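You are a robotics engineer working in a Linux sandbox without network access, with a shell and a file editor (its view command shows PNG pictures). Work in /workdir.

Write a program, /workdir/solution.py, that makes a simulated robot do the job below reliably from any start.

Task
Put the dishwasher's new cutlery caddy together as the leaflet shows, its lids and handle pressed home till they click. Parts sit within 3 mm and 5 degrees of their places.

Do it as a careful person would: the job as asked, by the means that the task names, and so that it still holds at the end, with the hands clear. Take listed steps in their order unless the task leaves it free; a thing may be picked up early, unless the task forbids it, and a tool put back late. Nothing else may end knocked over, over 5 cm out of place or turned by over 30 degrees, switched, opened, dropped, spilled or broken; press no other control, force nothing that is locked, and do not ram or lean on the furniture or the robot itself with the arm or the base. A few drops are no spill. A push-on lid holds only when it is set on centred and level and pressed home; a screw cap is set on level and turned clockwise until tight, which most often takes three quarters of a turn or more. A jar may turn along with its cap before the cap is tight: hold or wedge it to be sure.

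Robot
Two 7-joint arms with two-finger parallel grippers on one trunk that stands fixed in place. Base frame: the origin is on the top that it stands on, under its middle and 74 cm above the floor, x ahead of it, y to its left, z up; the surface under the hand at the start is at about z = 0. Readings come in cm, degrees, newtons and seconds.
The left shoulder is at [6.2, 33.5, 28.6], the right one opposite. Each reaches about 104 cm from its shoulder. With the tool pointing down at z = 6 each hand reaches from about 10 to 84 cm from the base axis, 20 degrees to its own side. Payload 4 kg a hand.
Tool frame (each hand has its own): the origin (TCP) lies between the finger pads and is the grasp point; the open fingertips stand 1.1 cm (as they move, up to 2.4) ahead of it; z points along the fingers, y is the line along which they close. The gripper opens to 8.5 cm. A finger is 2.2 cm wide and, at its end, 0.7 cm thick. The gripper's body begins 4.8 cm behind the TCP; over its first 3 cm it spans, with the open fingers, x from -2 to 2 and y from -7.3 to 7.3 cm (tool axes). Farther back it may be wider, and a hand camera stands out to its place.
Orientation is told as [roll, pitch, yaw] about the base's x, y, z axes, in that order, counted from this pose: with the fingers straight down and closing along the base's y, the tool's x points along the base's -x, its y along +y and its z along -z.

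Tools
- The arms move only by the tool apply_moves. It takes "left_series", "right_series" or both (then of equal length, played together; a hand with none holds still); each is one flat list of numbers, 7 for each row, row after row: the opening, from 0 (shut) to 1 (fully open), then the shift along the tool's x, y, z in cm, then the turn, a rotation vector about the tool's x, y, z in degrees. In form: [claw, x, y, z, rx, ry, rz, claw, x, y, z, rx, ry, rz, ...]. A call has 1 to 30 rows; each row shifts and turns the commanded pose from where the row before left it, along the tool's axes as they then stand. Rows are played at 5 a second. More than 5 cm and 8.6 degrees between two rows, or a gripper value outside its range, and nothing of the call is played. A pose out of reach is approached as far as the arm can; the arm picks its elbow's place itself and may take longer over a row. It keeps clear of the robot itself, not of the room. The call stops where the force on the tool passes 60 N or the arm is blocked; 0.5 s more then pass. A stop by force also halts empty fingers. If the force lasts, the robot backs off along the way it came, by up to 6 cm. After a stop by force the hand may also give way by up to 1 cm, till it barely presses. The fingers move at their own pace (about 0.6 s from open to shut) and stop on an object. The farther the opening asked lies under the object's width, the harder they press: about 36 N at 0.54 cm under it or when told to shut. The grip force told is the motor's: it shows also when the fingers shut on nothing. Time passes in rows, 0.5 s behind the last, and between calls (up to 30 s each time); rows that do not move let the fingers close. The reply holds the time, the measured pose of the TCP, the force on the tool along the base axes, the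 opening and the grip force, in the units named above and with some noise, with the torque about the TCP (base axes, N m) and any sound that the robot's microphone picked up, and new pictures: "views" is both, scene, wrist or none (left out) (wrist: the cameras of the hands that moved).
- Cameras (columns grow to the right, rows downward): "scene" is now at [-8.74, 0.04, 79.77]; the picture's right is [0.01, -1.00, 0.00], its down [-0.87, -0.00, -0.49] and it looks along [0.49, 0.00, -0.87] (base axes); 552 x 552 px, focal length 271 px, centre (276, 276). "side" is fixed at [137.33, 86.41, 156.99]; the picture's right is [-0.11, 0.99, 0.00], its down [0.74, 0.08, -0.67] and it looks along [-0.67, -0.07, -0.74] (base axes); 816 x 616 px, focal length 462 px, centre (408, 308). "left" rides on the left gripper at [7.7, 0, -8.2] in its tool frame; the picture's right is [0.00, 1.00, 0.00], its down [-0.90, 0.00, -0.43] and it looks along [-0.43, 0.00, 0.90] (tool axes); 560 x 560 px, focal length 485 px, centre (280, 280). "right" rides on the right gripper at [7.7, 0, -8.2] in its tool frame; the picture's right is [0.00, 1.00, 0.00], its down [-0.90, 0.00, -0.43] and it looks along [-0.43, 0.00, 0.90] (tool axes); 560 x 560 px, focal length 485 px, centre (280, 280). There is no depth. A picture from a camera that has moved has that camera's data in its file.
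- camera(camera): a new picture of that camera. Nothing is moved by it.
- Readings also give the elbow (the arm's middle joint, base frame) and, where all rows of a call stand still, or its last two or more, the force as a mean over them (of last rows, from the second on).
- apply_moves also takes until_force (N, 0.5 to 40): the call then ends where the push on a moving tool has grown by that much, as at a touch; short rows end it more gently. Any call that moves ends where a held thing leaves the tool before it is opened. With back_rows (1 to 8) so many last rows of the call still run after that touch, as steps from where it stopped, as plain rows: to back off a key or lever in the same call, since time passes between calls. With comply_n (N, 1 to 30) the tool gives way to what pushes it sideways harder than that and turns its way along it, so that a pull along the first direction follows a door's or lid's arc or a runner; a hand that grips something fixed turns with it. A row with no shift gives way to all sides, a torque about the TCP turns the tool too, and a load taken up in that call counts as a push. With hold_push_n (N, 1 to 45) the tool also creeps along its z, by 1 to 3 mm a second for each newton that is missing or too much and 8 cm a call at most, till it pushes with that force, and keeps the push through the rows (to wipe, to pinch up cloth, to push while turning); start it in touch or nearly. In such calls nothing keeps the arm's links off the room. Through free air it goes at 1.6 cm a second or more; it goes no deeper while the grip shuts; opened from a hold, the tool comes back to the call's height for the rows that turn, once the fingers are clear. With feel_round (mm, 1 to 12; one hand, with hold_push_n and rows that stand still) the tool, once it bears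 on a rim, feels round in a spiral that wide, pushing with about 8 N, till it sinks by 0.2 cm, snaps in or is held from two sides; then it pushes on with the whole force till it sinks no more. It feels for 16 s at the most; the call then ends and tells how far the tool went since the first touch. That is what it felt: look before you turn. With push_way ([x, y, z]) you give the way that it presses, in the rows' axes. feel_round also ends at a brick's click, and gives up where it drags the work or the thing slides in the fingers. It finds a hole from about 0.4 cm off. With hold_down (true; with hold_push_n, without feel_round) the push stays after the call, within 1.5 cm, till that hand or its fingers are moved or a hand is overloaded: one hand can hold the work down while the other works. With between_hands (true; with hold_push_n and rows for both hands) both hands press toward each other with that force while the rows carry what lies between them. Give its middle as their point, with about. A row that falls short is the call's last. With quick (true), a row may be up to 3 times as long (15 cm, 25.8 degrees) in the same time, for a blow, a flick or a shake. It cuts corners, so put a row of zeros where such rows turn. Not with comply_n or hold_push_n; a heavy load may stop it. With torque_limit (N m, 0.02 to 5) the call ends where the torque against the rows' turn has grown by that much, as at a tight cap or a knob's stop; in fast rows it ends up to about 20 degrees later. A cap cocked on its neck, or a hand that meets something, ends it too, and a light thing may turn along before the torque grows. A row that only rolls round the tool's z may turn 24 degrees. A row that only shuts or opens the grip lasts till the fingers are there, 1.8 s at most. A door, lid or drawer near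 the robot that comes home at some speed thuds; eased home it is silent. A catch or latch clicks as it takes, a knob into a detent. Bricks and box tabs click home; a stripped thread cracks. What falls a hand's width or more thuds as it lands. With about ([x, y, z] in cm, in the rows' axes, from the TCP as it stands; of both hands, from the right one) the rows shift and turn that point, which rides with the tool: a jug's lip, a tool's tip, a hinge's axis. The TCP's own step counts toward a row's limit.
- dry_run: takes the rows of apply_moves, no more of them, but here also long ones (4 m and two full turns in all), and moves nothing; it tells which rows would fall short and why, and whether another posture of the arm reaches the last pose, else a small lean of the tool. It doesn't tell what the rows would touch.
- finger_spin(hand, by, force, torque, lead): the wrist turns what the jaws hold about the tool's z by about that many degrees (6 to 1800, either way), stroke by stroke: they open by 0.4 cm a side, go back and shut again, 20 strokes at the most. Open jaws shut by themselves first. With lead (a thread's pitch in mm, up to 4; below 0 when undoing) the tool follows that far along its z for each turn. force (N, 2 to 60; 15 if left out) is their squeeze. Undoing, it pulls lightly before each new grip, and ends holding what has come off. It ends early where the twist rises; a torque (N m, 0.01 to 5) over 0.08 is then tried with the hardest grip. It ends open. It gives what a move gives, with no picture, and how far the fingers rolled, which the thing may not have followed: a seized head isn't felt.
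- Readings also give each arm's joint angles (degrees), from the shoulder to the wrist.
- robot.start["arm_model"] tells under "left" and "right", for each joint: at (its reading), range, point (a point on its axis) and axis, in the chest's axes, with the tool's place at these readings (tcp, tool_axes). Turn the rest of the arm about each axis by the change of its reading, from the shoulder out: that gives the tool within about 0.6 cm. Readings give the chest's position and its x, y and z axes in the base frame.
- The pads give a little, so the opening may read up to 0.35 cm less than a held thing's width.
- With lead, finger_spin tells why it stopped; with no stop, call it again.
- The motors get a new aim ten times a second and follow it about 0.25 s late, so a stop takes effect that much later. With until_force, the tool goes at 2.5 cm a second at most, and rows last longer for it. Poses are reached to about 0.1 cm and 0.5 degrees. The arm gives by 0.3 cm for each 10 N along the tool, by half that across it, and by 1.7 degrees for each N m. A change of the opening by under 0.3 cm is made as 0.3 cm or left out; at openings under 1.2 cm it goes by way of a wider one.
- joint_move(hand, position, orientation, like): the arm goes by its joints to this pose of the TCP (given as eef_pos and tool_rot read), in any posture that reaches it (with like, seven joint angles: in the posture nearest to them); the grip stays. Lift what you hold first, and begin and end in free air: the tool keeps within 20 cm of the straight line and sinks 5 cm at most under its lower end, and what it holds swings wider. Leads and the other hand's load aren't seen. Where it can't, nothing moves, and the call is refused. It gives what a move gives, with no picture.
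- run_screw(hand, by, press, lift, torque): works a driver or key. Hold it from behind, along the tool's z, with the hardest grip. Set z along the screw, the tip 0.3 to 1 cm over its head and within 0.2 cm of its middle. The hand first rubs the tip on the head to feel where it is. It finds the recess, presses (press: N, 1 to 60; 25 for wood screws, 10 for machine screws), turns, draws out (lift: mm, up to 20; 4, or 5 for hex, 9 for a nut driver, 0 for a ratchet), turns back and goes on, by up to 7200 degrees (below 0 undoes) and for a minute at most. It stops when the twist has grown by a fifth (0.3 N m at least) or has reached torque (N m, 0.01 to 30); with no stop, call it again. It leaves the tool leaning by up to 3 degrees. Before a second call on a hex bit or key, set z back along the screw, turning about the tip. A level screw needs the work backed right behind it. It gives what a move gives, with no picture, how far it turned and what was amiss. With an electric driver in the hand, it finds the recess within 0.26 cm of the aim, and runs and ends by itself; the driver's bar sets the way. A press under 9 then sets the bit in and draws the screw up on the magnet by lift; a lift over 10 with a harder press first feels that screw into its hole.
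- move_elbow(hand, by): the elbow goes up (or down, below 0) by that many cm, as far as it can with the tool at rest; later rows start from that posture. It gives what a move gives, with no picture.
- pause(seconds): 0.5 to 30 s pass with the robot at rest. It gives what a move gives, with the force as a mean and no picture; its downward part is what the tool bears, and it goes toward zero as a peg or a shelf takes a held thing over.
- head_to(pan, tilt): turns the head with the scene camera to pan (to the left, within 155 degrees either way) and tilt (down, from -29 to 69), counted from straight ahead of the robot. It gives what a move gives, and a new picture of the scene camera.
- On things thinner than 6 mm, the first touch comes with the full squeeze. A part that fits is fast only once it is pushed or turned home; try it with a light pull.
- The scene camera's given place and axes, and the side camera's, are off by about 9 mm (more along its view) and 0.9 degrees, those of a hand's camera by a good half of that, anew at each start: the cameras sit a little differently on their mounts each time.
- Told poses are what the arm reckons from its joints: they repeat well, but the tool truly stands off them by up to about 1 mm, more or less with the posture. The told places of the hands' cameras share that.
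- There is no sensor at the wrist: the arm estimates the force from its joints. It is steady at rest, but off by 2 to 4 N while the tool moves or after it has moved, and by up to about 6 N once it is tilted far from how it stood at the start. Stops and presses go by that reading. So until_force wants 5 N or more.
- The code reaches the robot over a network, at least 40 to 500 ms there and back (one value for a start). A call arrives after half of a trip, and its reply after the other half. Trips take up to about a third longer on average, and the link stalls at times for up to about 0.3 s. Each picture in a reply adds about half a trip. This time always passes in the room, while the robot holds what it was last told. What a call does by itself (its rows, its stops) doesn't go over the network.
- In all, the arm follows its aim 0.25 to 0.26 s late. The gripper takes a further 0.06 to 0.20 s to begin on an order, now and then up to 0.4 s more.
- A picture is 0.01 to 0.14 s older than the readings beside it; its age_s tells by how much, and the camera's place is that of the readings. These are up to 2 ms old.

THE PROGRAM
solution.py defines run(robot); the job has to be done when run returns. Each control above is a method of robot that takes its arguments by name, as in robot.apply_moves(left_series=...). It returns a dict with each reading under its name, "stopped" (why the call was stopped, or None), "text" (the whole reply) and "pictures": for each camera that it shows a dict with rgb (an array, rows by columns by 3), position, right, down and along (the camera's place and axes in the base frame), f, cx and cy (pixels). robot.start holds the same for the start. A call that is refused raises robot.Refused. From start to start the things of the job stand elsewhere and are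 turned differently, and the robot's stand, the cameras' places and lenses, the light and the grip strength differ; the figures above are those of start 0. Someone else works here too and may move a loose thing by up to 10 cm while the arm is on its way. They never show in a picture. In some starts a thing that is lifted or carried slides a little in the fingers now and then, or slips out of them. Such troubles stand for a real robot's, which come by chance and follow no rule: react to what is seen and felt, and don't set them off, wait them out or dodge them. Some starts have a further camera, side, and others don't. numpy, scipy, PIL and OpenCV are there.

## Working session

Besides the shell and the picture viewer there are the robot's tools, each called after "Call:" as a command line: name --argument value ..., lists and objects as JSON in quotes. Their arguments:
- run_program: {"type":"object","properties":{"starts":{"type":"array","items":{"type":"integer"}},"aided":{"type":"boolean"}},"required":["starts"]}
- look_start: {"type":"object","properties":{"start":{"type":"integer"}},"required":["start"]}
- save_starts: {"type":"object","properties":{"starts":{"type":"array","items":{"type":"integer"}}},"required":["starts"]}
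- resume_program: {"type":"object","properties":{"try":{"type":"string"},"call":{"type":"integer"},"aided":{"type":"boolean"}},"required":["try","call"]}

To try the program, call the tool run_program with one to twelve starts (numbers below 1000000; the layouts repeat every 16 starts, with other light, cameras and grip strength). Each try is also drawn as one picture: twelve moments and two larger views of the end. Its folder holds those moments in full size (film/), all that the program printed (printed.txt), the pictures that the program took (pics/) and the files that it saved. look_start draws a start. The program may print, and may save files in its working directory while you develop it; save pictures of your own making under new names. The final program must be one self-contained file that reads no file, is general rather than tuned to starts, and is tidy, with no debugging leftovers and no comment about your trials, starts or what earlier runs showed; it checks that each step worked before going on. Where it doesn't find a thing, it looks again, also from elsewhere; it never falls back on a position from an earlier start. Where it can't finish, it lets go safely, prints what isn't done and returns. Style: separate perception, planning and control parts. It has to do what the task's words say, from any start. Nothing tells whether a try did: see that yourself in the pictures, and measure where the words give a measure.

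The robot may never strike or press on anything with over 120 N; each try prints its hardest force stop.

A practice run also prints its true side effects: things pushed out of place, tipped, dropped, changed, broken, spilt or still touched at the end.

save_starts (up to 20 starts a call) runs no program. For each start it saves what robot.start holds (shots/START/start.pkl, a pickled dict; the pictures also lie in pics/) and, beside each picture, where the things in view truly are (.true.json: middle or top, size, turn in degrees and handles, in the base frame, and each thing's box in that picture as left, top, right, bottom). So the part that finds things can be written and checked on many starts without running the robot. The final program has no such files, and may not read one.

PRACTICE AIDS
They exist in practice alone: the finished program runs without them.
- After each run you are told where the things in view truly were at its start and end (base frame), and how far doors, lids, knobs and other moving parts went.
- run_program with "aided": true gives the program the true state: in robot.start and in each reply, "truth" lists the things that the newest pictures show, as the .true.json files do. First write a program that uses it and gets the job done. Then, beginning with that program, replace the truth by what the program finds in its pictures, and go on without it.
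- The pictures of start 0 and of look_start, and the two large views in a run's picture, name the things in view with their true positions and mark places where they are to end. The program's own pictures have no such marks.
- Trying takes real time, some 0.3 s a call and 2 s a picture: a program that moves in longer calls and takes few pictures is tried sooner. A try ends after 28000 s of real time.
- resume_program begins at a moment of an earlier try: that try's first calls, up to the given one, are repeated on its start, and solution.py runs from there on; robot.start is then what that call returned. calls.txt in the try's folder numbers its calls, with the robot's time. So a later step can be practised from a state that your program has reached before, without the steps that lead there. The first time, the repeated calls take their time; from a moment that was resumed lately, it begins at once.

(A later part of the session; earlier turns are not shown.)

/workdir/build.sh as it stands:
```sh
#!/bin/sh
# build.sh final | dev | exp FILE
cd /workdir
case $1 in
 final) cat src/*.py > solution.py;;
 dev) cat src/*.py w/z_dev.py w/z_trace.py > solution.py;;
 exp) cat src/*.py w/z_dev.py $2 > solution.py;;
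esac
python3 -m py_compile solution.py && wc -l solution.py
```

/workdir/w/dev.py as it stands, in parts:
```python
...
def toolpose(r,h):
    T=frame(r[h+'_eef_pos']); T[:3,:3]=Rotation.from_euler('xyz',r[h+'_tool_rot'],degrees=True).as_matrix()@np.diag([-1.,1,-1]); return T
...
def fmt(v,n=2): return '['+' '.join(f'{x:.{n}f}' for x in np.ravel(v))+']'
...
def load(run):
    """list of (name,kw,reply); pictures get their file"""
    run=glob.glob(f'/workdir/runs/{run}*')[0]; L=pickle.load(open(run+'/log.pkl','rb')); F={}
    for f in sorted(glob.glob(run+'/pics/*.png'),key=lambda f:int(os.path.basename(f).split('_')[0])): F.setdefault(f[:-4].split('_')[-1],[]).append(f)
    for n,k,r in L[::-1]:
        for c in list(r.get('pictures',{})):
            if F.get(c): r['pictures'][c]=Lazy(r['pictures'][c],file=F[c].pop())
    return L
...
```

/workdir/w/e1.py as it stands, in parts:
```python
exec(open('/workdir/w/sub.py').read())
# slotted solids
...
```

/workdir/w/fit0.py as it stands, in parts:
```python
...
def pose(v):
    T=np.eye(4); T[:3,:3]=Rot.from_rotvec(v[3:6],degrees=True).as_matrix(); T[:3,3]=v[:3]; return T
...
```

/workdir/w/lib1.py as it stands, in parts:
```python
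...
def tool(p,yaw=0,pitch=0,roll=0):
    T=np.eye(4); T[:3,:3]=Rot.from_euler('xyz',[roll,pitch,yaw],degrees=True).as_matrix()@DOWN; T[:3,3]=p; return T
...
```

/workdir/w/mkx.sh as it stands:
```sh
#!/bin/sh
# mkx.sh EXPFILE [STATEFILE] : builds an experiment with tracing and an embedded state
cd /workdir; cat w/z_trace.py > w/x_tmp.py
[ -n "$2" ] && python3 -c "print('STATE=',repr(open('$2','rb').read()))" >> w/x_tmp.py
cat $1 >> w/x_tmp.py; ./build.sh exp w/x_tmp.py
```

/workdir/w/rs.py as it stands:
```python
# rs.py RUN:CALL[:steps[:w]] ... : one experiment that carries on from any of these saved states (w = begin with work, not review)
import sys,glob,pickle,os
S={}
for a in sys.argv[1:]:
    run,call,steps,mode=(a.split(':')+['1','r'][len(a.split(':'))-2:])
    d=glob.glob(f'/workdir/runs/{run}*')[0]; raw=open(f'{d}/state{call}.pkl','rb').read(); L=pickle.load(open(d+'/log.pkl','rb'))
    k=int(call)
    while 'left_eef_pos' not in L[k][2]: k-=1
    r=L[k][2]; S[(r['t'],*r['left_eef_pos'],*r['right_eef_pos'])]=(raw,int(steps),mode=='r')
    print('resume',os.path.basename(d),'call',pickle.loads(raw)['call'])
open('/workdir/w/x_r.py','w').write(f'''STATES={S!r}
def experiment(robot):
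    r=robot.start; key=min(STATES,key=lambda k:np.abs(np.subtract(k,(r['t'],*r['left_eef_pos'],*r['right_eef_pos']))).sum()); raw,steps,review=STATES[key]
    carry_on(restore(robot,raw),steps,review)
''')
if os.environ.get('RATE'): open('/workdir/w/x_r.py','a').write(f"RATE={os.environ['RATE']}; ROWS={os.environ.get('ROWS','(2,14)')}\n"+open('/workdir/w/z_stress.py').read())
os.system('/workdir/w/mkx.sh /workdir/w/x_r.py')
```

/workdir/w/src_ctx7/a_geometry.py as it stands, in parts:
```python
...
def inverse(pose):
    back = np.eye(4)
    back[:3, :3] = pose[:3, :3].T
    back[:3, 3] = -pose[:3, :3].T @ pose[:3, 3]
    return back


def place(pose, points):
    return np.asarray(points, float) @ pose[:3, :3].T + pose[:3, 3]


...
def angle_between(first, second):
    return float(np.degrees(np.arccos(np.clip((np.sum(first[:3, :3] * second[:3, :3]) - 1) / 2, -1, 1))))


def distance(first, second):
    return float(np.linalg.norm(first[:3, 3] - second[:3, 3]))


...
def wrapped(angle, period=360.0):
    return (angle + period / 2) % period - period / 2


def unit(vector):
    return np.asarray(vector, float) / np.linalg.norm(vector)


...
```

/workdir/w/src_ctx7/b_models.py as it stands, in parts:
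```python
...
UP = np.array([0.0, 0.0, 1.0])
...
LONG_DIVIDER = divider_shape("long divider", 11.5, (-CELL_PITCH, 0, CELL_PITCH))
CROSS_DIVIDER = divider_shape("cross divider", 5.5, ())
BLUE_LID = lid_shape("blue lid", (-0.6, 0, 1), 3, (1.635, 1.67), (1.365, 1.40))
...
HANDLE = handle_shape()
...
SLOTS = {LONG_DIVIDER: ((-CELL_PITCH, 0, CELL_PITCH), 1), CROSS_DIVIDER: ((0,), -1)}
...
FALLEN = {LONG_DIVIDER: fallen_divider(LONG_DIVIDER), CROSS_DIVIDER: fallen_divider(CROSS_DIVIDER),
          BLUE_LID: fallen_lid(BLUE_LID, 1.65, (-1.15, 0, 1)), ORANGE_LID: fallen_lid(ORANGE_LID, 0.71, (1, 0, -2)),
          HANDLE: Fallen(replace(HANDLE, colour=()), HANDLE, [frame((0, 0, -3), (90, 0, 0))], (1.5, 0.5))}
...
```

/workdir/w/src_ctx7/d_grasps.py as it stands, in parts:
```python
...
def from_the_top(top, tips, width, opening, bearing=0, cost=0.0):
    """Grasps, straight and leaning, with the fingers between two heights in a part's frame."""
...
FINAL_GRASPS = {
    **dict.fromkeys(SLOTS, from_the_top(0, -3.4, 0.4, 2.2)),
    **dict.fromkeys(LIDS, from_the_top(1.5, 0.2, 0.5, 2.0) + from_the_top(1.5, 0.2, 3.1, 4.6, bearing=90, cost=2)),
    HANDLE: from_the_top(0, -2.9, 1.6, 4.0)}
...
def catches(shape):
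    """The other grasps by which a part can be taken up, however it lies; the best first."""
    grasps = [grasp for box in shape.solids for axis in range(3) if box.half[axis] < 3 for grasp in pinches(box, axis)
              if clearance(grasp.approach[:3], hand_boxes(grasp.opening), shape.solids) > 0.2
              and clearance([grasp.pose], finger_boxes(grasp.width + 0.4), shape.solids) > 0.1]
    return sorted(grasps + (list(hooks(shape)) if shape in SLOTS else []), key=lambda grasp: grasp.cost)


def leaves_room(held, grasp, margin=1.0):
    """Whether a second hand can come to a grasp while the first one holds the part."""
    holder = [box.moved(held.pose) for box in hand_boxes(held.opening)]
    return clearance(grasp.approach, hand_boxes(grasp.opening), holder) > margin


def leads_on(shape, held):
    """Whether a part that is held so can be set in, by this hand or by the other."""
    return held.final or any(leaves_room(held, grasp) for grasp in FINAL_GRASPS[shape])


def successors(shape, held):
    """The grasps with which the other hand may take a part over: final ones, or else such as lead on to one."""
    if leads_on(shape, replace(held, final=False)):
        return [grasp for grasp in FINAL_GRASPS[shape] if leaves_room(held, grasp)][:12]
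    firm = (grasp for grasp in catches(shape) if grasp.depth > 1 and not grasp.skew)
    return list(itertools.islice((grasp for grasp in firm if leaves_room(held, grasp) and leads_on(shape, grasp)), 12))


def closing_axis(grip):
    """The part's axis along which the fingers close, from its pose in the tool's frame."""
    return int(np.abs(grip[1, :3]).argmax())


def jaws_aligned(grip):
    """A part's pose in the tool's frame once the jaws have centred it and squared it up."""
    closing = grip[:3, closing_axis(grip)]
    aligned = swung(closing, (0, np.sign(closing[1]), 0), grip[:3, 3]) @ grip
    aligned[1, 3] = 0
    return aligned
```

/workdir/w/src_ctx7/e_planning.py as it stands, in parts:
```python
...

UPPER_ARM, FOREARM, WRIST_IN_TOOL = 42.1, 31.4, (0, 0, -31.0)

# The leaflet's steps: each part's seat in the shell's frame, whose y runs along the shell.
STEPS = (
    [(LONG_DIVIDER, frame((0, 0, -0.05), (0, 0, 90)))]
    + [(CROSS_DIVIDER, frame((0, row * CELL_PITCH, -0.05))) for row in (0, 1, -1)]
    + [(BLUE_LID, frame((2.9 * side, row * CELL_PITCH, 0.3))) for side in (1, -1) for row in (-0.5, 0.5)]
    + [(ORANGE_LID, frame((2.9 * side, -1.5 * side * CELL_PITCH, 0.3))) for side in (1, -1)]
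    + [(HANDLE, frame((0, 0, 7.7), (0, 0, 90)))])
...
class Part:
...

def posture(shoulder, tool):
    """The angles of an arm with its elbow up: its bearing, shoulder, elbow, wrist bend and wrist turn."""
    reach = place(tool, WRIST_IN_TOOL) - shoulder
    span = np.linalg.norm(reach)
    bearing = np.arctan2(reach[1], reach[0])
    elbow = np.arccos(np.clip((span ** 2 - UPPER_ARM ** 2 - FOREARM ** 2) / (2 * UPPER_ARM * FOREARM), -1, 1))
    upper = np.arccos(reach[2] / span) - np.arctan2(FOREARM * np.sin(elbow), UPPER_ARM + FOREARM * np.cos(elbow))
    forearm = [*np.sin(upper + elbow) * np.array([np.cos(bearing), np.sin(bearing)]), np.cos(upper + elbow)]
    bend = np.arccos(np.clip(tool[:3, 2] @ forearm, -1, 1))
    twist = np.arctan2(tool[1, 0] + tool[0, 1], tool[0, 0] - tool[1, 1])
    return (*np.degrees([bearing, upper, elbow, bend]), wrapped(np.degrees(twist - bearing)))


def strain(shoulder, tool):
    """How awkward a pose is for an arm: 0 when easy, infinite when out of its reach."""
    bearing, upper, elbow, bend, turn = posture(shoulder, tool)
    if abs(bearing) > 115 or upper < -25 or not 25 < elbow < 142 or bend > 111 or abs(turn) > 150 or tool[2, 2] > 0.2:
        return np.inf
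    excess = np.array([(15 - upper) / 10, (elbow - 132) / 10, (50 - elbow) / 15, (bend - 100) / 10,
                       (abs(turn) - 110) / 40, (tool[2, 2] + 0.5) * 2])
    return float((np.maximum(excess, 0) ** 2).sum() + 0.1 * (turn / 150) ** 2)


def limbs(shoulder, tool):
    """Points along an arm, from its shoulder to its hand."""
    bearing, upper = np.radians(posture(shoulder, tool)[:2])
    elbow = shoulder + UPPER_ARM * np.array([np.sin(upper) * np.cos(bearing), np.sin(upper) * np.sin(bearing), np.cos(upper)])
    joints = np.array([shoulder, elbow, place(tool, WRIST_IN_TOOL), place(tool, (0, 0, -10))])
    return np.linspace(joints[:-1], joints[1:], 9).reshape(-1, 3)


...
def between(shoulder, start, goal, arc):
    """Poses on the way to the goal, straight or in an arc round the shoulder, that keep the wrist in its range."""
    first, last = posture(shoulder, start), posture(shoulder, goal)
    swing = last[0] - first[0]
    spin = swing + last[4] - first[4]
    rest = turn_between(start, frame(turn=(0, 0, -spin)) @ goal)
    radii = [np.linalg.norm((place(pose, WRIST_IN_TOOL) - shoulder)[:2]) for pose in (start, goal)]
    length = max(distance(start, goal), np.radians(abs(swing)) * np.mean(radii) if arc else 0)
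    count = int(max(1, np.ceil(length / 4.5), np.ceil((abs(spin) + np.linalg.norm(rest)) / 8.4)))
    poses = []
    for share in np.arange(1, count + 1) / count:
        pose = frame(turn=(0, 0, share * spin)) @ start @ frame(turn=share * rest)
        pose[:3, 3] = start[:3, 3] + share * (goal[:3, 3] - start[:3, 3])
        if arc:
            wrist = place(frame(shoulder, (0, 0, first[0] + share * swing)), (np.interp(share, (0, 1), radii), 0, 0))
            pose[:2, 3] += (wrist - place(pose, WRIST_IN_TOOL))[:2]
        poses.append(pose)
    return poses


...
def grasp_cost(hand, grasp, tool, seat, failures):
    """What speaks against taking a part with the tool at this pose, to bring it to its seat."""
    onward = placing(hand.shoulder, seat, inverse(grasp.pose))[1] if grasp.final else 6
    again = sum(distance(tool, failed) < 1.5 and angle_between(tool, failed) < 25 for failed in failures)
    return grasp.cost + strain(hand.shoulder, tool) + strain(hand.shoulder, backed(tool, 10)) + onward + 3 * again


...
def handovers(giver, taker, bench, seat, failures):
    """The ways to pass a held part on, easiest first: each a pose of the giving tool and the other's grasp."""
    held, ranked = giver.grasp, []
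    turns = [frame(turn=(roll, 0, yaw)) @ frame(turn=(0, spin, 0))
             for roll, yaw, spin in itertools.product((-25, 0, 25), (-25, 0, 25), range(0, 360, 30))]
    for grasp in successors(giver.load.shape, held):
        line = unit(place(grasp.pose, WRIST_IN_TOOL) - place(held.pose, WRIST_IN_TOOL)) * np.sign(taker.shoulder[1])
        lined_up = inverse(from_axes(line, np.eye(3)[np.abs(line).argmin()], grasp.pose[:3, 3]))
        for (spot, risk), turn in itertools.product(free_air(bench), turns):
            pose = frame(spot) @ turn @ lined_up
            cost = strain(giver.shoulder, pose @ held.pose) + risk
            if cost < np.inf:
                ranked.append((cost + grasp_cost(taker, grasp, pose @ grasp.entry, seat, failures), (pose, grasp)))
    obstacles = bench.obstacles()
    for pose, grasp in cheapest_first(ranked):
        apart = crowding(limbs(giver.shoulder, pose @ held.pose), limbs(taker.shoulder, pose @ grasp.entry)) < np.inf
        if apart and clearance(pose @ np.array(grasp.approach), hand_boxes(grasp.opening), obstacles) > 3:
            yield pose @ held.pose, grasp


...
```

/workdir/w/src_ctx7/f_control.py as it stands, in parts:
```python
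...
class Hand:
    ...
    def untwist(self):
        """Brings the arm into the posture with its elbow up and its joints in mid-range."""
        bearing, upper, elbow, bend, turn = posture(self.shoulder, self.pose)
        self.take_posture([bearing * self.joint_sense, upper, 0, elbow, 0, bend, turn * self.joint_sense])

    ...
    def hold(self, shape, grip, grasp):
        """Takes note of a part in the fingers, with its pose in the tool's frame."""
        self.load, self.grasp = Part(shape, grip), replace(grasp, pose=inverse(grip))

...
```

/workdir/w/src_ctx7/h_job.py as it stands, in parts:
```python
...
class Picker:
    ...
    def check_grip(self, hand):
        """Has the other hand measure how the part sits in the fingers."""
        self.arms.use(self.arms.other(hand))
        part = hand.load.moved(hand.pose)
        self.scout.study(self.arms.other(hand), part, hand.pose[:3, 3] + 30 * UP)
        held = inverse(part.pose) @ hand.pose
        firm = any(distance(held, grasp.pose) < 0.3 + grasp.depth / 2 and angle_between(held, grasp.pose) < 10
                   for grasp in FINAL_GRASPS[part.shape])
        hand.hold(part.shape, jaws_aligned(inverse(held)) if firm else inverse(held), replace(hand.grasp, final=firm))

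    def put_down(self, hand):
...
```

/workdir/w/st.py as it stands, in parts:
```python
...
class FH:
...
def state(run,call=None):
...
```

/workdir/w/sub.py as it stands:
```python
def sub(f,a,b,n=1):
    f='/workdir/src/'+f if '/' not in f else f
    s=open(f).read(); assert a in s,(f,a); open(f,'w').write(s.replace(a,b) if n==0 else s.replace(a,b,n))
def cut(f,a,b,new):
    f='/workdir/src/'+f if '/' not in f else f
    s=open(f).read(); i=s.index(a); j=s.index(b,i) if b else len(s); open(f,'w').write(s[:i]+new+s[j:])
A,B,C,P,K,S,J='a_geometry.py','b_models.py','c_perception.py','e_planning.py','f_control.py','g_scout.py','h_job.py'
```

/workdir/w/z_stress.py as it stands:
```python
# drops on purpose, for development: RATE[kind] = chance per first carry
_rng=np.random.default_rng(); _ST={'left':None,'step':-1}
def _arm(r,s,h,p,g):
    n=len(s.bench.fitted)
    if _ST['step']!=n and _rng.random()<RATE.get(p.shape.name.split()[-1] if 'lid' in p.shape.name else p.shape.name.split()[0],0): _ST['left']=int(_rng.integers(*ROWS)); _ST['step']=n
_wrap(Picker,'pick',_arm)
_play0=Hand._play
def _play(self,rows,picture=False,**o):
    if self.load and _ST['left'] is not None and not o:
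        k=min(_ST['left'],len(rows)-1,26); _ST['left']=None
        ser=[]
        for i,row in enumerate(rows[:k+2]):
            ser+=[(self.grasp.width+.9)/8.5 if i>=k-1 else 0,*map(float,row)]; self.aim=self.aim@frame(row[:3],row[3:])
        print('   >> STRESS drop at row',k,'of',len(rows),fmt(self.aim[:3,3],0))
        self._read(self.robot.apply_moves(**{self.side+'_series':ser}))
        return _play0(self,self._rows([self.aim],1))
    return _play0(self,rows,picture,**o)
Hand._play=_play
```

```bash
cd /workdir && cat > /tmp/e.py <<'EOF'
exec(open('/workdir/w/sub.py').read())
D='d_grasps.py'
cut(P,'def posture(','def limbs(','''def posture(shoulder, tool):
    """The angles of an arm with its elbow up: its bearing, shoulder, elbow, forearm roll, wrist bend and wrist turn."""
    reach = place(tool, WRIST_IN_TOOL) - shoulder
    span = np.linalg.norm(reach)
    bearing = np.arctan2(reach[1], reach[0])
    elbow = np.arccos(np.clip((span ** 2 - UPPER_ARM ** 2 - FOREARM ** 2) / (2 * UPPER_ARM * FOREARM), -1, 1))
    upper = np.arccos(reach[2] / span) - np.arctan2(FOREARM * np.sin(elbow), UPPER_ARM + FOREARM * np.cos(elbow))
    outward, aside = complex(*tool[:2, 2]) * np.exp(-1j * bearing), np.exp(-1j * (upper + elbow))
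    in_plane = complex(tool[2, 2], outward.real) * aside
    roll, bend = np.arctan2(outward.imag, in_plane.imag), np.arccos(np.clip(in_plane.real, -1, 1))
    twist = np.arctan2(tool[1, 0] + tool[0, 1], tool[0, 0] - tool[1, 1])
    return (*np.degrees([bearing, upper, elbow, roll, bend]), wrapped(np.degrees(twist - bearing)))


def strain(shoulder, tool):
    """How awkward a pose is for an arm: 0 when easy, infinite when out of its reach."""
    bearing, upper, elbow, roll, bend, turn = posture(shoulder, tool)
    if (abs(bearing) > 115 or upper < -25 or not 25 < elbow < 142 or abs(roll) > 95 or not 20 < bend < 111
            or abs(turn) > 150 or tool[2, 2] > 0.2):
        return np.inf
    excess = np.array([(15 - upper) / 10, (elbow - 132) / 10, (50 - elbow) / 15, (abs(roll) - 55) / 15,
                       (bend - 100) / 10, (40 - bend) / 10, (abs(turn) - 110) / 40, (tool[2, 2] + 0.5) * 2])
    return float((np.maximum(excess, 0) ** 2).sum() + 0.1 * (turn / 150) ** 2)


''')
sub(P,'''    outward, aside = complex(*tool[:2, 2]) * np.exp(-1j * bearing), np.exp(-1j * (upper + elbow))
    in_plane = complex(tool[2, 2], outward.real) * aside
    roll, bend = np.arctan2(outward.imag, in_plane.imag), np.arccos(np.clip(in_plane.real, -1, 1))
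''','''    level_part = complex(*tool[:2, 2]) * np.exp(-1j * bearing)
    in_plane = complex(tool[2, 2], level_part.real) * np.exp(-1j * (upper + elbow))
    roll, bend = np.arctan2(level_part.imag, in_plane.imag), np.arccos(np.clip(in_plane.real, -1, 1))
''')
sub(P,"spin = swing + last[4] - first[4]","spin = swing + last[-1] - first[-1]")
sub(K,"bearing, upper, elbow, bend, turn = posture(self.shoulder, self.pose)","bearing, upper, elbow, _, bend, turn = posture(self.shoulder, self.pose)")
sub(D,"**dict.fromkeys(SLOTS, from_the_top(0, -3.4, 0.4, 2.2)),","**dict.fromkeys(SLOTS, from_the_top(0, -3.4, 0.4, 2.2) + from_the_top(0, -1.8, 0.4, 2.2, cost=4)),")
EOF
python3 /tmp/e.py && ./build.sh dev && cat w/dev.py | head -30 && cat > w/t14.py <<'EOF'
exec(open('/workdir/w/st.py').read())
import glob
rows=[]
for d in sorted(glob.glob('/workdir/runs/0[23][0-9]_start*')):
    try: L=pickle.load(open(d+'/log.pkl','rb'))
    except: continue
    H={s:FH(s,L[0][2]) for s in('left','right')}
    last={}
    for k,(n,kw,r) in enumerate(L):
        for s in H:
            if n=='apply_moves' and s+'_series' in kw and s+'_eef_pos' in r:
                T=toolpose(r,s); p=posture(H[s].shoulder,T); j=r[s+'_joint angles']
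                rows.append((d[-12:],k,s,p,j,strain(H[s].shoulder,T),any('out of reach' in x for x in r),T[2,2]))
import collections
# statistic of |j3| by modelled roll / bend
for lo,hi in ((0,20),(20,40),(40,55),(55,70),(70,85),(85,100),(100,181)):
    R=[r for r in rows if lo<=abs(r[3][3])<hi]
    if R: print('roll',lo,hi,len(R),'j3',np.percentile([abs(r[4][2]) for r in R],(50,90,100)).round(),'j5',np.percentile([abs(r[4][4]) for r in R],(50,90,100)).round(),'oor',sum(r[6] for r in R))
for lo,hi in ((0,20),(20,30),(30,40),(40,60),(60,100),(100,181)):
    R=[r for r in rows if lo<=abs(r[3][4])<hi]
    if R: print('bend',lo,hi,len(R),'j3',np.percentile([abs(r[4][2]) for r in R],(50,90,100)).round(),'oor',sum(r[6] for r in R))
for r in rows:
    if r[6]: print(r[0],r[1],r[2],fmt(r[3],0),fmt(r[4],0),'%.1f'%r[5],'%.2f'%r[7])
print([ (r[2],fmt(r[3],0),fmt(r[4],0)) for r in rows if abs(r[3][3])>40 and abs(r[4][2])<10][:6])
EOF
export OMP_NUM_THREADS=1; python3 w/t14.py
```

```text
2205 solution.py
import glob,pickle,json,sys,time,os
import numpy as np, cv2
from PIL import Image
np.set_printoptions(precision=3,suppress=True,linewidth=170)
exec(compile(''.join(open(f).read() for f in sorted(glob.glob('/workdir/src/*.py'))),'/workdir/w/all.py','exec')); open('/workdir/w/all.py','w').write(''.join(open(f).read() for f in sorted(glob.glob('/workdir/src/*.py'))))
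def toolpose(r,h):
    T=frame(r[h+'_eef_pos']); T[:3,:3]=Rotation.from_euler('xyz',r[h+'_tool_rot'],degrees=True).as_matrix()@np.diag([-1.,1,-1]); return T
def vec(T): return np.r_[T[:3,3],Rotation.from_matrix(T[:3,:3]).as_rotvec(degrees=True)]
def fmt(v,n=2): return '['+' '.join(f'{x:.{n}f}' for x in np.ravel(v))+']'
class Lazy(dict):
    def __missing__(s,k):
        if k=='rgb': return np.array(Image.open(s['file']).convert('RGB'))
        raise KeyError(k)
def load(run):
    """list of (name,kw,reply); pictures get their file"""
    run=glob.glob(f'/workdir/runs/{run}*')[0]; L=pickle.load(open(run+'/log.pkl','rb')); F={}
    for f in sorted(glob.glob(run+'/pics/*.png'),key=lambda f:int(os.path.basename(f).split('_')[0])): F.setdefault(f[:-4].split('_')[-1],[]).append(f)
    for n,k,r in L[::-1]:
        for c in list(r.get('pictures',{})):
            if F.get(c): r['pictures'][c]=Lazy(r['pictures'][c],file=F[c].pop())
    return L
def mkview(r,h=None,mount=np.eye(4)):
    h=h or [c for c in r['pictures'] if c in('left','right')][0]
    if isinstance(mount,dict): mount=mount[h]
    q=r['pictures'][h]; p=dict(q,rgb=q['rgb']); R=np.column_stack([p['right'],p['down'],p['along']])@CAMERA_IN_TOOL[:3,:3].T
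    p['position']=np.array(r[h+'_eef_pos'])+R@CAMERA_IN_TOOL[:3,3]
    T=toolpose(r,h); return View(p,mount,[b.grown(.15).moved(T) for b in finger_boxes(r[h+'_opening'])])
def draw(view,items,screens=(),zoom=None,size=500,label=''):
    im=view.rgb.astype(np.uint8)[...,::-1]
    al=[visible_outline(view,s,p,screens) for s,p in items]
roll 0 20 5630 j3 [ 20.  52. 132.] j5 [10. 26. 64.] oor 35
roll 20 40 1340 j3 [ 34.  73. 106.] j5 [ 23.  44. 175.] oor 2
roll 40 55 50 j3 [16. 43. 83.] j5 [43. 53. 59.] oor 0
roll 55 70 74 j3 [14. 49. 73.] j5 [67. 73. 76.] oor 0
roll 70 85 24 j3 [54. 58. 60.] j5 [29. 56. 70.] oor 0
roll 85 100 38 j3 [  7. 106. 126.] j5 [97. 98. 98.] oor 3
roll 100 181 44 j3 [ 80.  86. 104.] j5 [ 53.  75. 107.] oor 0
bend 0 20 83 j3 [13. 23. 59.] oor 0
bend 20 30 304 j3 [12. 38. 80.] oor 0
bend 30 40 483 j3 [17. 48. 86.] oor 0
bend 40 60 1407 j3 [ 20.  49. 107.] oor 1
bend 60 100 4644 j3 [ 26.  69. 132.] oor 39
bend 100 181 279 j3 [ 28.  87. 122.] oor 0
s/024_start0 316 left [-83 23 77 30 72 -108] [49 34 -61 77 59 89 83] 0.1 -0.86
s/024_start3 784 right [79 53 45 4 83 -85] [73 55 -16 43 10 85 -90] 0.2 -1.00
s/024_start3 825 right [79 53 44 4 84 -85] [73 55 -16 43 10 85 -90] 0.2 -1.00
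s/024_start3 866 right [79 53 44 4 84 -85] [73 55 -16 43 10 85 -90] 0.2 -1.00
s/024_start3 907 right [79 53 44 4 84 -85] [73 55 -16 43 10 85 -90] 0.2 -1.00
s/024_start3 948 right [79 53 44 4 84 -85] [73 55 -16 43 10 85 -90] 0.2 -1.00
s/024_start3 989 right [79 53 44 4 84 -85] [73 55 -16 43 10 85 -90] 0.2 -1.00
s/024_start3 1030 right [79 53 44 4 84 -85] [73 55 -16 43 10 85 -90] 0.2 -1.00
s/024_start3 1071 right [79 53 44 4 84 -85] [73 55 -16 43 10 85 -90] 0.2 -1.00
s/024_start3 1112 right [79 53 44 4 84 -85] [73 55 -16 43 10 85 -90] 0.2 -1.00
s/024_start3 1153 right [79 53 44 4 84 -85] [73 55 -16 43 10 85 -90] 0.2 -1.00
s/024_start3 1194 right [79 53 44 4 84 -85] [73 55 -16 43 10 85 -90] 0.2 -1.00
s/024_start3 1235 right [79 53 44 4 84 -85] [73 55 -16 43 10 85 -90] 0.2 -1.00
s/024_start3 1237 right [79 53 44 4 84 -85] [73 55 -16 43 10 85 -90] 0.2 -1.00
s/024_start3 1238 right [79 53 44 4 84 -85] [73 55 -16 43 10 85 -90] 0.2 -1.00
s/024_start3 1240 right [79 53 44 4 84 -85] [73 55 -16 43 10 85 -90] 0.2 -1.00
s/024_start3 1241 right [79 53 44 4 84 -85] [73 55 -16 43 10 85 -90] 0.2 -1.00
s/024_start3 1243 right [79 53 44 4 84 -85] [73 55 -16 43 10 85 -90] 0.2 -1.00
s/024_start3 1244 right [79 53 44 4 84 -85] [73 55 -16 43 10 85 -90] 0.2 -1.00
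s/024_start3 1246 right [79 53 44 4 84 -85] [73 55 -16 43 10 85 -90] 0.2 -1.00
s/024_start3 1247 right [79 53 44 4 84 -85] [73 55 -16 43 10 85 -90] 0.2 -1.00
s/024_start3 1249 right [79 53 44 4 84 -85] [73 55 -16 43 10 85 -90] 0.2 -1.00
s/024_start3 1250 right [79 53 44 4 84 -85] [73 55 -16 43 10 85 -90] 0.2 -1.00
s/024_start3 1252 right [79 53 44 4 84 -85] [73 55 -16 43 10 85 -90] 0.2 -1.00
s/024_start3 1253 right [79 53 44 4 84 -85] [73 55 -16 43 10 85 -90] 0.2 -1.00
s/024_start3 1255 right [79 53 44 4 84 -85] [73 55 -16 43 10 85 -90] 0.2 -1.00
s/024_start3 1256 right [79 53 44 4 84 -85] [73 55 -16 43 10 85 -90] 0.2 -1.00
s/024_start3 1258 right [79 53 44 4 84 -85] [73 55 -16 43 10 85 -90] 0.2 -1.00
s/024_start3 1259 right [79 53 44 4 84 -85] [73 55 -16 43 10 85 -90] 0.2 -1.00
s/024_start3 1261 right [79 53 44 4 84 -85] [73 55 -16 43 10 85 -90] 0.2 -1.00
s/024_start3 1262 right [79 53 44 4 84 -85] [73 55 -16 43 10 85 -90] 0.2 -1.00
s/024_start3 1264 right [79 53 44 4 84 -85] [73 55 -16 43 10 85 -90] 0.2 -1.00
s/024_start3 1265 right [79 53 44 4 84 -85] [73 55 -16 43 10 85 -90] 0.2 -1.00
s/024_start3 1267 right [79 53 44 4 84 -85] [73 55 -16 43 10 85 -90] 0.2 -1.00
s/024_start3 1268 right [79 53 44 4 84 -85] [73 55 -16 43 10 85 -90] 0.2 -1.00
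s/024_start3 1270 right [79 53 44 4 84 -85] [73 55 -16 43 10 85 -90] 0.2 -1.00
s/030_start8 178 right [79 31 141 -38 41 -60] [73 31 -8 142 42 44 -101] 0.9 -0.82
s/032_start8 179 left [-15 30 118 -98 76 -75] [-20 104 -126 117 -88 -46 176] inf -0.13
s/032_start8 219 left [-14 31 120 -100 78 -75] [-22 104 -122 119 -87 -40 175] inf -0.10
s/032_start8 259 left [-14 30 118 -98 77 -75] [-20 105 -126 118 -88 -46 176] inf -0.12
[('right', '[10 28 137 54 21 -46]', '[14 28 7 138 -59 24 12]'), ('right', '[10 28 137 54 21 -46]', '[14 28 7 138 -59 23 12]'), ('right', '[10 28 138 55 20 -46]', '[14 28 7 138 -59 23 12]'), ('right', '[10 28 137 54 21 -46]', '[14 28 7 138 -59 24 12]'), ('right', '[11 31 138 64 18 -47]', '[12 31 2 138 -66 20 18]'), ('right', '[11 31 138 64 18 -47]', '[12 31 3 138 -65 20 18]')]
```

```bash
cd /workdir && cat > /tmp/e.py <<'EOF'
exec(open('/workdir/w/sub.py').read())
D='d_grasps.py'
sub(P,"not 20 < bend < 111","bend > 111")
sub(P,"(40 - bend) / 10","(30 - bend) / 10")
cut(D,'def successors(','def closing_axis(','''def successors(shape, held):
    """The grasps with which the other hand may take a part over: final ones, or else such as lead on to one."""
    def cost(grasp):
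        return grasp.cost + opposition(grasp.pose[:3, 2], held.pose[:3, 2])

    last = leads_on(shape, replace(held, final=False))
    grasps = FINAL_GRASPS[shape] if last else [grasp for grasp in catches(shape) if grasp.depth > 1 and not grasp.skew]
    suited = (grasp for grasp in sorted(grasps, key=cost) if leaves_room(held, grasp) and leads_on(shape, grasp))
    return list(itertools.islice(suited, 12))


''')
sub(D,'def leads_on(','''def opposition(first, second):
    """How awkward it is for two hands to meet with their fingers pointing these ways."""
    return max(0.0, np.degrees(np.arccos(np.clip(first @ second, -1, 1))) - 90) ** 2 / 900


def leads_on(''')
sub(P,"if grasp.final else 6\n","if grasp.final else 6 + opposition(grasp.pose[:3, 2], -UP)\n")
sub(P,"""            cost = strain(giver.shoulder, pose @ held.pose) + risk
""","""            cost = strain(giver.shoulder, pose @ held.pose) + risk + 3 * max(0, 0.8 - abs(SHOWN @ pose[:3, :3] @ normal))
""")
sub(P,"""    held, ranked = giver.grasp, []
""","""    held, normal, ranked = giver.grasp, FALLEN[giver.load.shape].sides[0][:3, 2], []
""")
sub(P,"""UPPER_ARM, FOREARM, WRIST_IN_TOOL = 42.1, 31.4, (0, 0, -31.0)
""","""UPPER_ARM, FOREARM, WRIST_IN_TOOL = 42.1, 31.4, (0, 0, -31.0)
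SHOWN = unit((-0.5, 0, 0.85))       # the direction from which a held part is seen best
""")
sub(J,"""        firm = any(distance(held, grasp.pose) < 0.3 + grasp.depth / 2 and angle_between(held, grasp.pose) < 10
                   for grasp in FINAL_GRASPS[part.shape])
        hand.hold(part.shape, jaws_aligned(inverse(held)) if firm else inverse(held), replace(hand.grasp, final=firm))
""","""        for grasp in sorted(FINAL_GRASPS[part.shape], key=lambda grasp: distance(held, grasp.pose)):
            if distance(held, grasp.pose) < 0.3 + grasp.depth / 2 and angle_between(held, grasp.pose) < 10:
                return hand.hold(part.shape, jaws_aligned(inverse(held)), grasp)
        hand.hold(part.shape, inverse(held), replace(hand.grasp, final=False))
""")
EOF
python3 /tmp/e.py && ./build.sh dev && cat > /tmp/t.py <<'EOF'
exec(open('/workdir/w/st.py').read())
for sh in (CROSS_DIVIDER,LONG_DIVIDER,BLUE_LID,HANDLE):
    t=time.time(); C=catches(sh); print(sh.name,len(C),'%.1fs'%(time.time()-t))
L,hands,b,st=state('030_start8',252)
rng=np.random.default_rng(0)
for sh in (CROSS_DIVIDER,LONG_DIVIDER,BLUE_LID,HANDLE):
    C=catches(sh); seat=b.shell.pose@[s for p,s in STEPS if p is sh][0]
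    for i in rng.choice(len(C),7,replace=False).tolist()+[len(C)-1]:
        g=C[i]; gv,tk=hands if i%2 else hands[::-1]; gv.load=Part(sh,inverse(g.pose)); gv.grasp=g; t=time.time()
        o=next(handovers(gv,tk,b,seat,[]),None)
        s=f'{sh.name[:5]} {fmt(g.pose[:3,3],1)} z{fmt(g.pose[:3,2],1)} d{g.depth} lead {leads_on(sh,g):d} '
        if o:
            T,h=o; U=T@gv.load.pose@h.entry
            s+=f'-> fin {h.final:d} d{h.depth:.1f} str {strain(gv.shoulder,T):.1f} {strain(tk.shoulder,U):.1f} z {T[2,2]:.1f} {U[2,2]:.1f} n{fmt((T@gv.load.pose@FALLEN[sh].sides[0])[:3,2],1)}'
        print(s,'%.1fs'%(time.time()-t))
EOF
export OMP_NUM_THREADS=1; python3 /tmp/t.py
```

```text
2215 solution.py
cross divider 1271 2.4s
long divider 1947 2.6s
blue lid 954 1.9s
handle 2222 3.9s
cross [2.3 0.0 -0.2] z[0.4 0.0 -0.9] d2.6 lead 0 -> fin 0 d2.6 str 0.0 0.0 z -0.5 -0.9 n[0.9 -0.2 -0.5] 2.0s
cross [-3.9 0.0 -0.2] z[0.4 0.0 -0.9] d2.6 lead 0 -> fin 0 d2.6 str 0.0 0.0 z -0.7 -0.7 n[-0.8 -0.4 0.5] 2.0s
cross [5.9 0.0 -8.8] z[-0.4 0.0 0.9] d1.4 lead 1 -> fin 1 d3.4 str 0.6 0.7 z -0.2 -0.4 n[-0.8 0.4 0.5] 2.9s
cross [-6.2 0.0 -4.0] z[0.7 0.0 -0.7] d1.4 lead 1 -> fin 1 d3.4 str 0.0 0.0 z -0.8 -0.8 n[-0.8 0.4 0.5] 2.5s
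cross [2.4 0.0 -9.8] z[-0.7 0.0 0.7] d1.4 lead 1 -> fin 1 d3.4 str 0.1 0.4 z -0.4 -0.4 n[-0.8 0.4 0.5] 3.4s
cross [6.7 0.0 -0.7] z[-0.7 0.0 -0.7] d0.7 lead 1 -> fin 1 d3.4 str 0.1 0.1 z -0.9 -0.6 n[-0.9 0.2 0.5] 3.2s
cross [-6.4 0.0 -3.5] z[0.9 0.0 0.4] d1.4 lead 1 -> fin 1 d3.4 str 0.1 0.1 z -0.4 -0.5 n[0.8 -0.4 -0.5] 4.0s
cross [6.4 0.0 -9.1] z[-0.9 0.0 0.4] d1.4 lead 1 -> fin 1 d3.4 str 0.0 0.2 z -0.5 -0.5 n[-0.8 0.4 0.5] 3.1s
long  [10.4 0.0 -10.1] z[0.0 0.0 1.0] d1.4 lead 1 -> fin 1 d3.4 str 2.1 0.7 z 0.2 -0.4 n[-0.8 -0.1 0.5] 3.0s
long  [-2.3 0.0 0.9] z[0.4 0.0 -0.9] d1.4 lead 0 -> fin 0 d2.6 str 0.0 0.0 z -0.7 -0.7 n[-0.9 0.0 0.5] 2.1s
long  [12.2 0.0 -5.2] z[-0.7 0.0 0.7] d1.4 lead 1 -> fin 1 d3.4 str 0.3 0.2 z -0.2 -0.5 n[-0.8 0.4 0.5] 2.6s
long  [-8.3 0.0 1.7] z[0.0 0.0 -1.0] d0.7 lead 1 -> fin 1 d3.4 str 0.1 0.2 z -0.9 -0.7 n[-0.9 -0.2 0.5] 1.9s
long  [11.9 0.0 -0.4] z[-0.4 0.0 -0.9] d1.4 lead 1 -> fin 1 d3.4 str 0.0 0.0 z -0.9 -0.8 n[0.9 0.2 -0.5] 2.9s
long  [-12.4 0.0 -5.5] z[0.9 0.0 -0.4] d1.4 lead 1 -> fin 1 d3.4 str 0.0 0.0 z -0.7 -0.8 n[-0.9 -0.0 0.5] 2.4s
long  [-9.2 0.0 0.7] z[-0.7 0.0 -0.7] d1.4 lead 0 -> fin 0 d2.6 str 0.1 0.1 z -0.6 -0.6 n[-0.8 -0.4 0.5] 2.0s
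long  [11.9 0.0 0.4] z[-0.9 0.0 -0.4] d1.4 lead 1 -> fin 1 d3.4 str 0.0 0.0 z -0.6 -0.8 n[-0.9 -0.0 0.5] 2.5s
blue  [2.7 -1.8 -0.4] z[-0.9 -0.4 0.0] d2.6 lead 0 -> fin 0 d1.4 str 0.0 0.0 z -0.8 -0.7 n[0.9 0.0 -0.5] 4.1s
blue  [0.0 3.3 -0.4] z[0.0 -1.0 0.0] d1.4 lead 1 -> fin 1 d1.3 str 0.2 0.0 z -0.3 -0.9 n[-0.0 -0.3 0.9] 3.0s
blue  [0.0 -0.6 -1.6] z[0.0 -0.7 0.7] d0.7 lead 1 -> fin 1 d1.3 str 1.4 0.1 z 0.0 -0.7 n[-0.1 -0.7 0.7] 2.8s
blue  [1.6 -3.5 -0.4] z[-0.9 0.4 0.0] d0.7 lead 1 -> fin 1 d1.3 str 0.4 0.0 z -0.3 -0.9 n[-0.3 -0.2 0.9] 2.1s
blue  [2.4 0.0 1.0] z[-0.4 0.0 -0.9] d0.7 lead 0 -> fin 0 d1.4 str 0.1 0.0 z -0.7 -0.7 n[-0.0 -0.4 0.9] 5.0s
blue  [-0.1 4.1 -0.4] z[-0.7 -0.7 0.0] d0.7 lead 1 -> fin 1 d1.3 str 0.2 0.0 z -0.3 -0.8 n[-0.5 -0.2 0.8] 2.3s
blue  [0.6 3.6 -0.4] z[0.7 -0.7 0.0] d1.4 lead 0 -> fin 0 d1.4 str 0.0 0.0 z -0.6 -0.6 n[0.8 0.4 -0.5] 3.9s
blue  [-3.5 3.5 -0.4] z[0.7 -0.7 0.0] d1.4 lead 0 -> fin 0 d1.4 str 0.0 0.0 z -0.6 -0.6 n[0.9 0.0 -0.5] 4.2s
handl [4.7 1.5 -0.6] z[0.7 -0.7 0.0] d1.4 lead 0 -> fin 0 d2.6 str 0.0 0.0 z -0.8 -0.9 n[-0.1 0.1 -1.0] 2.2s
handl [-5.2 0.0 -2.7] z[-0.4 0.0 0.9] d0.7 lead 1 -> fin 1 d2.9 str 1.4 0.2 z 0.0 -0.6 n[-0.9 -0.2 0.5] 2.7s
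handl [0.0 0.6 -0.6] z[-0.0 -1.0 0.0] d2.6 lead 0 -> fin 0 d1.4 str 0.0 0.0 z -1.0 -0.9 n[0.0 0.3 -1.0] 1.9s
handl [-2.7 -1.7 -0.6] z[0.4 0.9 0.0] d1.4 lead 0 -> fin 0 d2.6 str 0.0 0.0 z -0.9 -0.9 n[-0.0 -0.0 1.0] 2.4s
handl [8.1 2.0 -0.6] z[-0.7 -0.7 0.0] d0.7 lead 1 -> fin 1 d2.9 str 0.0 0.0 z -0.9 -0.5 n[0.8 0.1 -0.5] 2.4s
handl [13.9 0.0 -4.0] z[-1.0 0.0 -0.0] d1.4 lead 1 -> fin 1 d2.9 str 0.0 0.0 z -0.5 -0.7 n[-0.9 -0.0 0.5] 2.8s
handl [2.3 -0.6 -0.6] z[-0.4 0.9 0.0] d2.6 lead 0 -> fin 0 d1.4 str 0.0 0.0 z -0.9 -0.8 n[-0.0 0.1 1.0] 3.2s
handl [-12.6 1.5 -10.8] z[0.0 -0.7 0.7] d1.4 lead 1 -> fin 1 d2.9 str 1.8 0.0 z 0.0 -0.7 n[0.2 -0.7 -0.7] 2.6s
```

```bash
cd /workdir; python3 w/rs.py 030_start8:252:1:w; ls runs | tail -5
```

```text
2219 solution.py
resume 030_start8 call 252
030_start35
030_start4
030_start8
031_start27
032_start8
```

Call:
resume_program --try "030_start8" --call 252 --aided true

```text
start 8: the program ran to its end; ended at 653 s after 77 calls; force stops 0; side effects: none; picture: runs/033_start8/film.png
truly, at the start (base frame, cm): long divider middle [37.8, -28.0, 5.3], turned -90.0 degrees; cross divider middle [26.5, -28.8, 5.3], turned -90.0 degrees; cross divider middle [26.5, -19.3, 5.3], turned -90.0 degrees; cross divider middle [26.5, -37.8, 5.3], turned -90.0 degrees; blue grid lid middle [31.8, 38.6, 2.0], turned -78.0 degrees; blue grid lid middle [20.1, 36.4, 2.0], turned 6.0 degrees; blue grid lid middle [40.2, 37.6, 2.0], turned -170.0 degrees; blue grid lid middle [35.0, 20.9, 2.0], turned -117.0 degrees; orange grid lid middle [22.7, 2.5, 2.0], turned -90.0 degrees; orange grid lid middle [25.4, -11.8, 2.0], turned 81.0 degrees; caddy handle middle [45.0, -26.0, 5.9], turned -90.0 degrees; caddy leaflet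 middle [60.1, 8.1, 13.3], turned -90.0 degrees; cutlery caddy shell middle [36.0, 0.0, 5.6], turned -90.0 degrees; brown parts board middle [33.5, 0.0, 1.5], turned -90.0 degrees
truly, at the end (base frame, cm): long divider middle [35.9, 0.0, 5.7], turned -90.0 degrees; cross divider middle [35.9, -5.9, 5.7], turned 90.0 degrees; cross divider middle [35.9, 0.0, 5.7], turned -90.0 degrees; cross divider middle [35.9, 5.9, 5.7], turned -90.0 degrees; blue grid lid middle [31.8, 38.6, 2.0], turned -78.0 degrees; blue grid lid middle [20.1, 36.4, 2.0], turned 6.0 degrees; blue grid lid middle [40.2, 37.6, 2.0], turned -170.0 degrees; blue grid lid middle [35.0, 20.9, 2.0], turned -117.0 degrees; orange grid lid middle [22.7, 2.5, 2.0], turned -90.0 degrees; orange grid lid middle [25.4, -11.8, 2.0], turned 81.0 degrees; caddy handle middle [45.0, -26.0, 5.9], turned -90.0 degrees; teal t-shirt middle [31.1, -56.7, 3.2], its own corners (two of the hem, then the upper outer ends) [[31.5, -64.6, 0.1], [30.7, -57.4, 0.1], [40.9, -51.8, 0.1], [23.4, -62.2, 0.1]], the middle of its top edge [33.3, -48.3, 0.5], 21% lying open
calls 77 real 231 cpu 28
```

```bash
cd /workdir && ./build.sh dev
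```

```text
2215 solution.py
```

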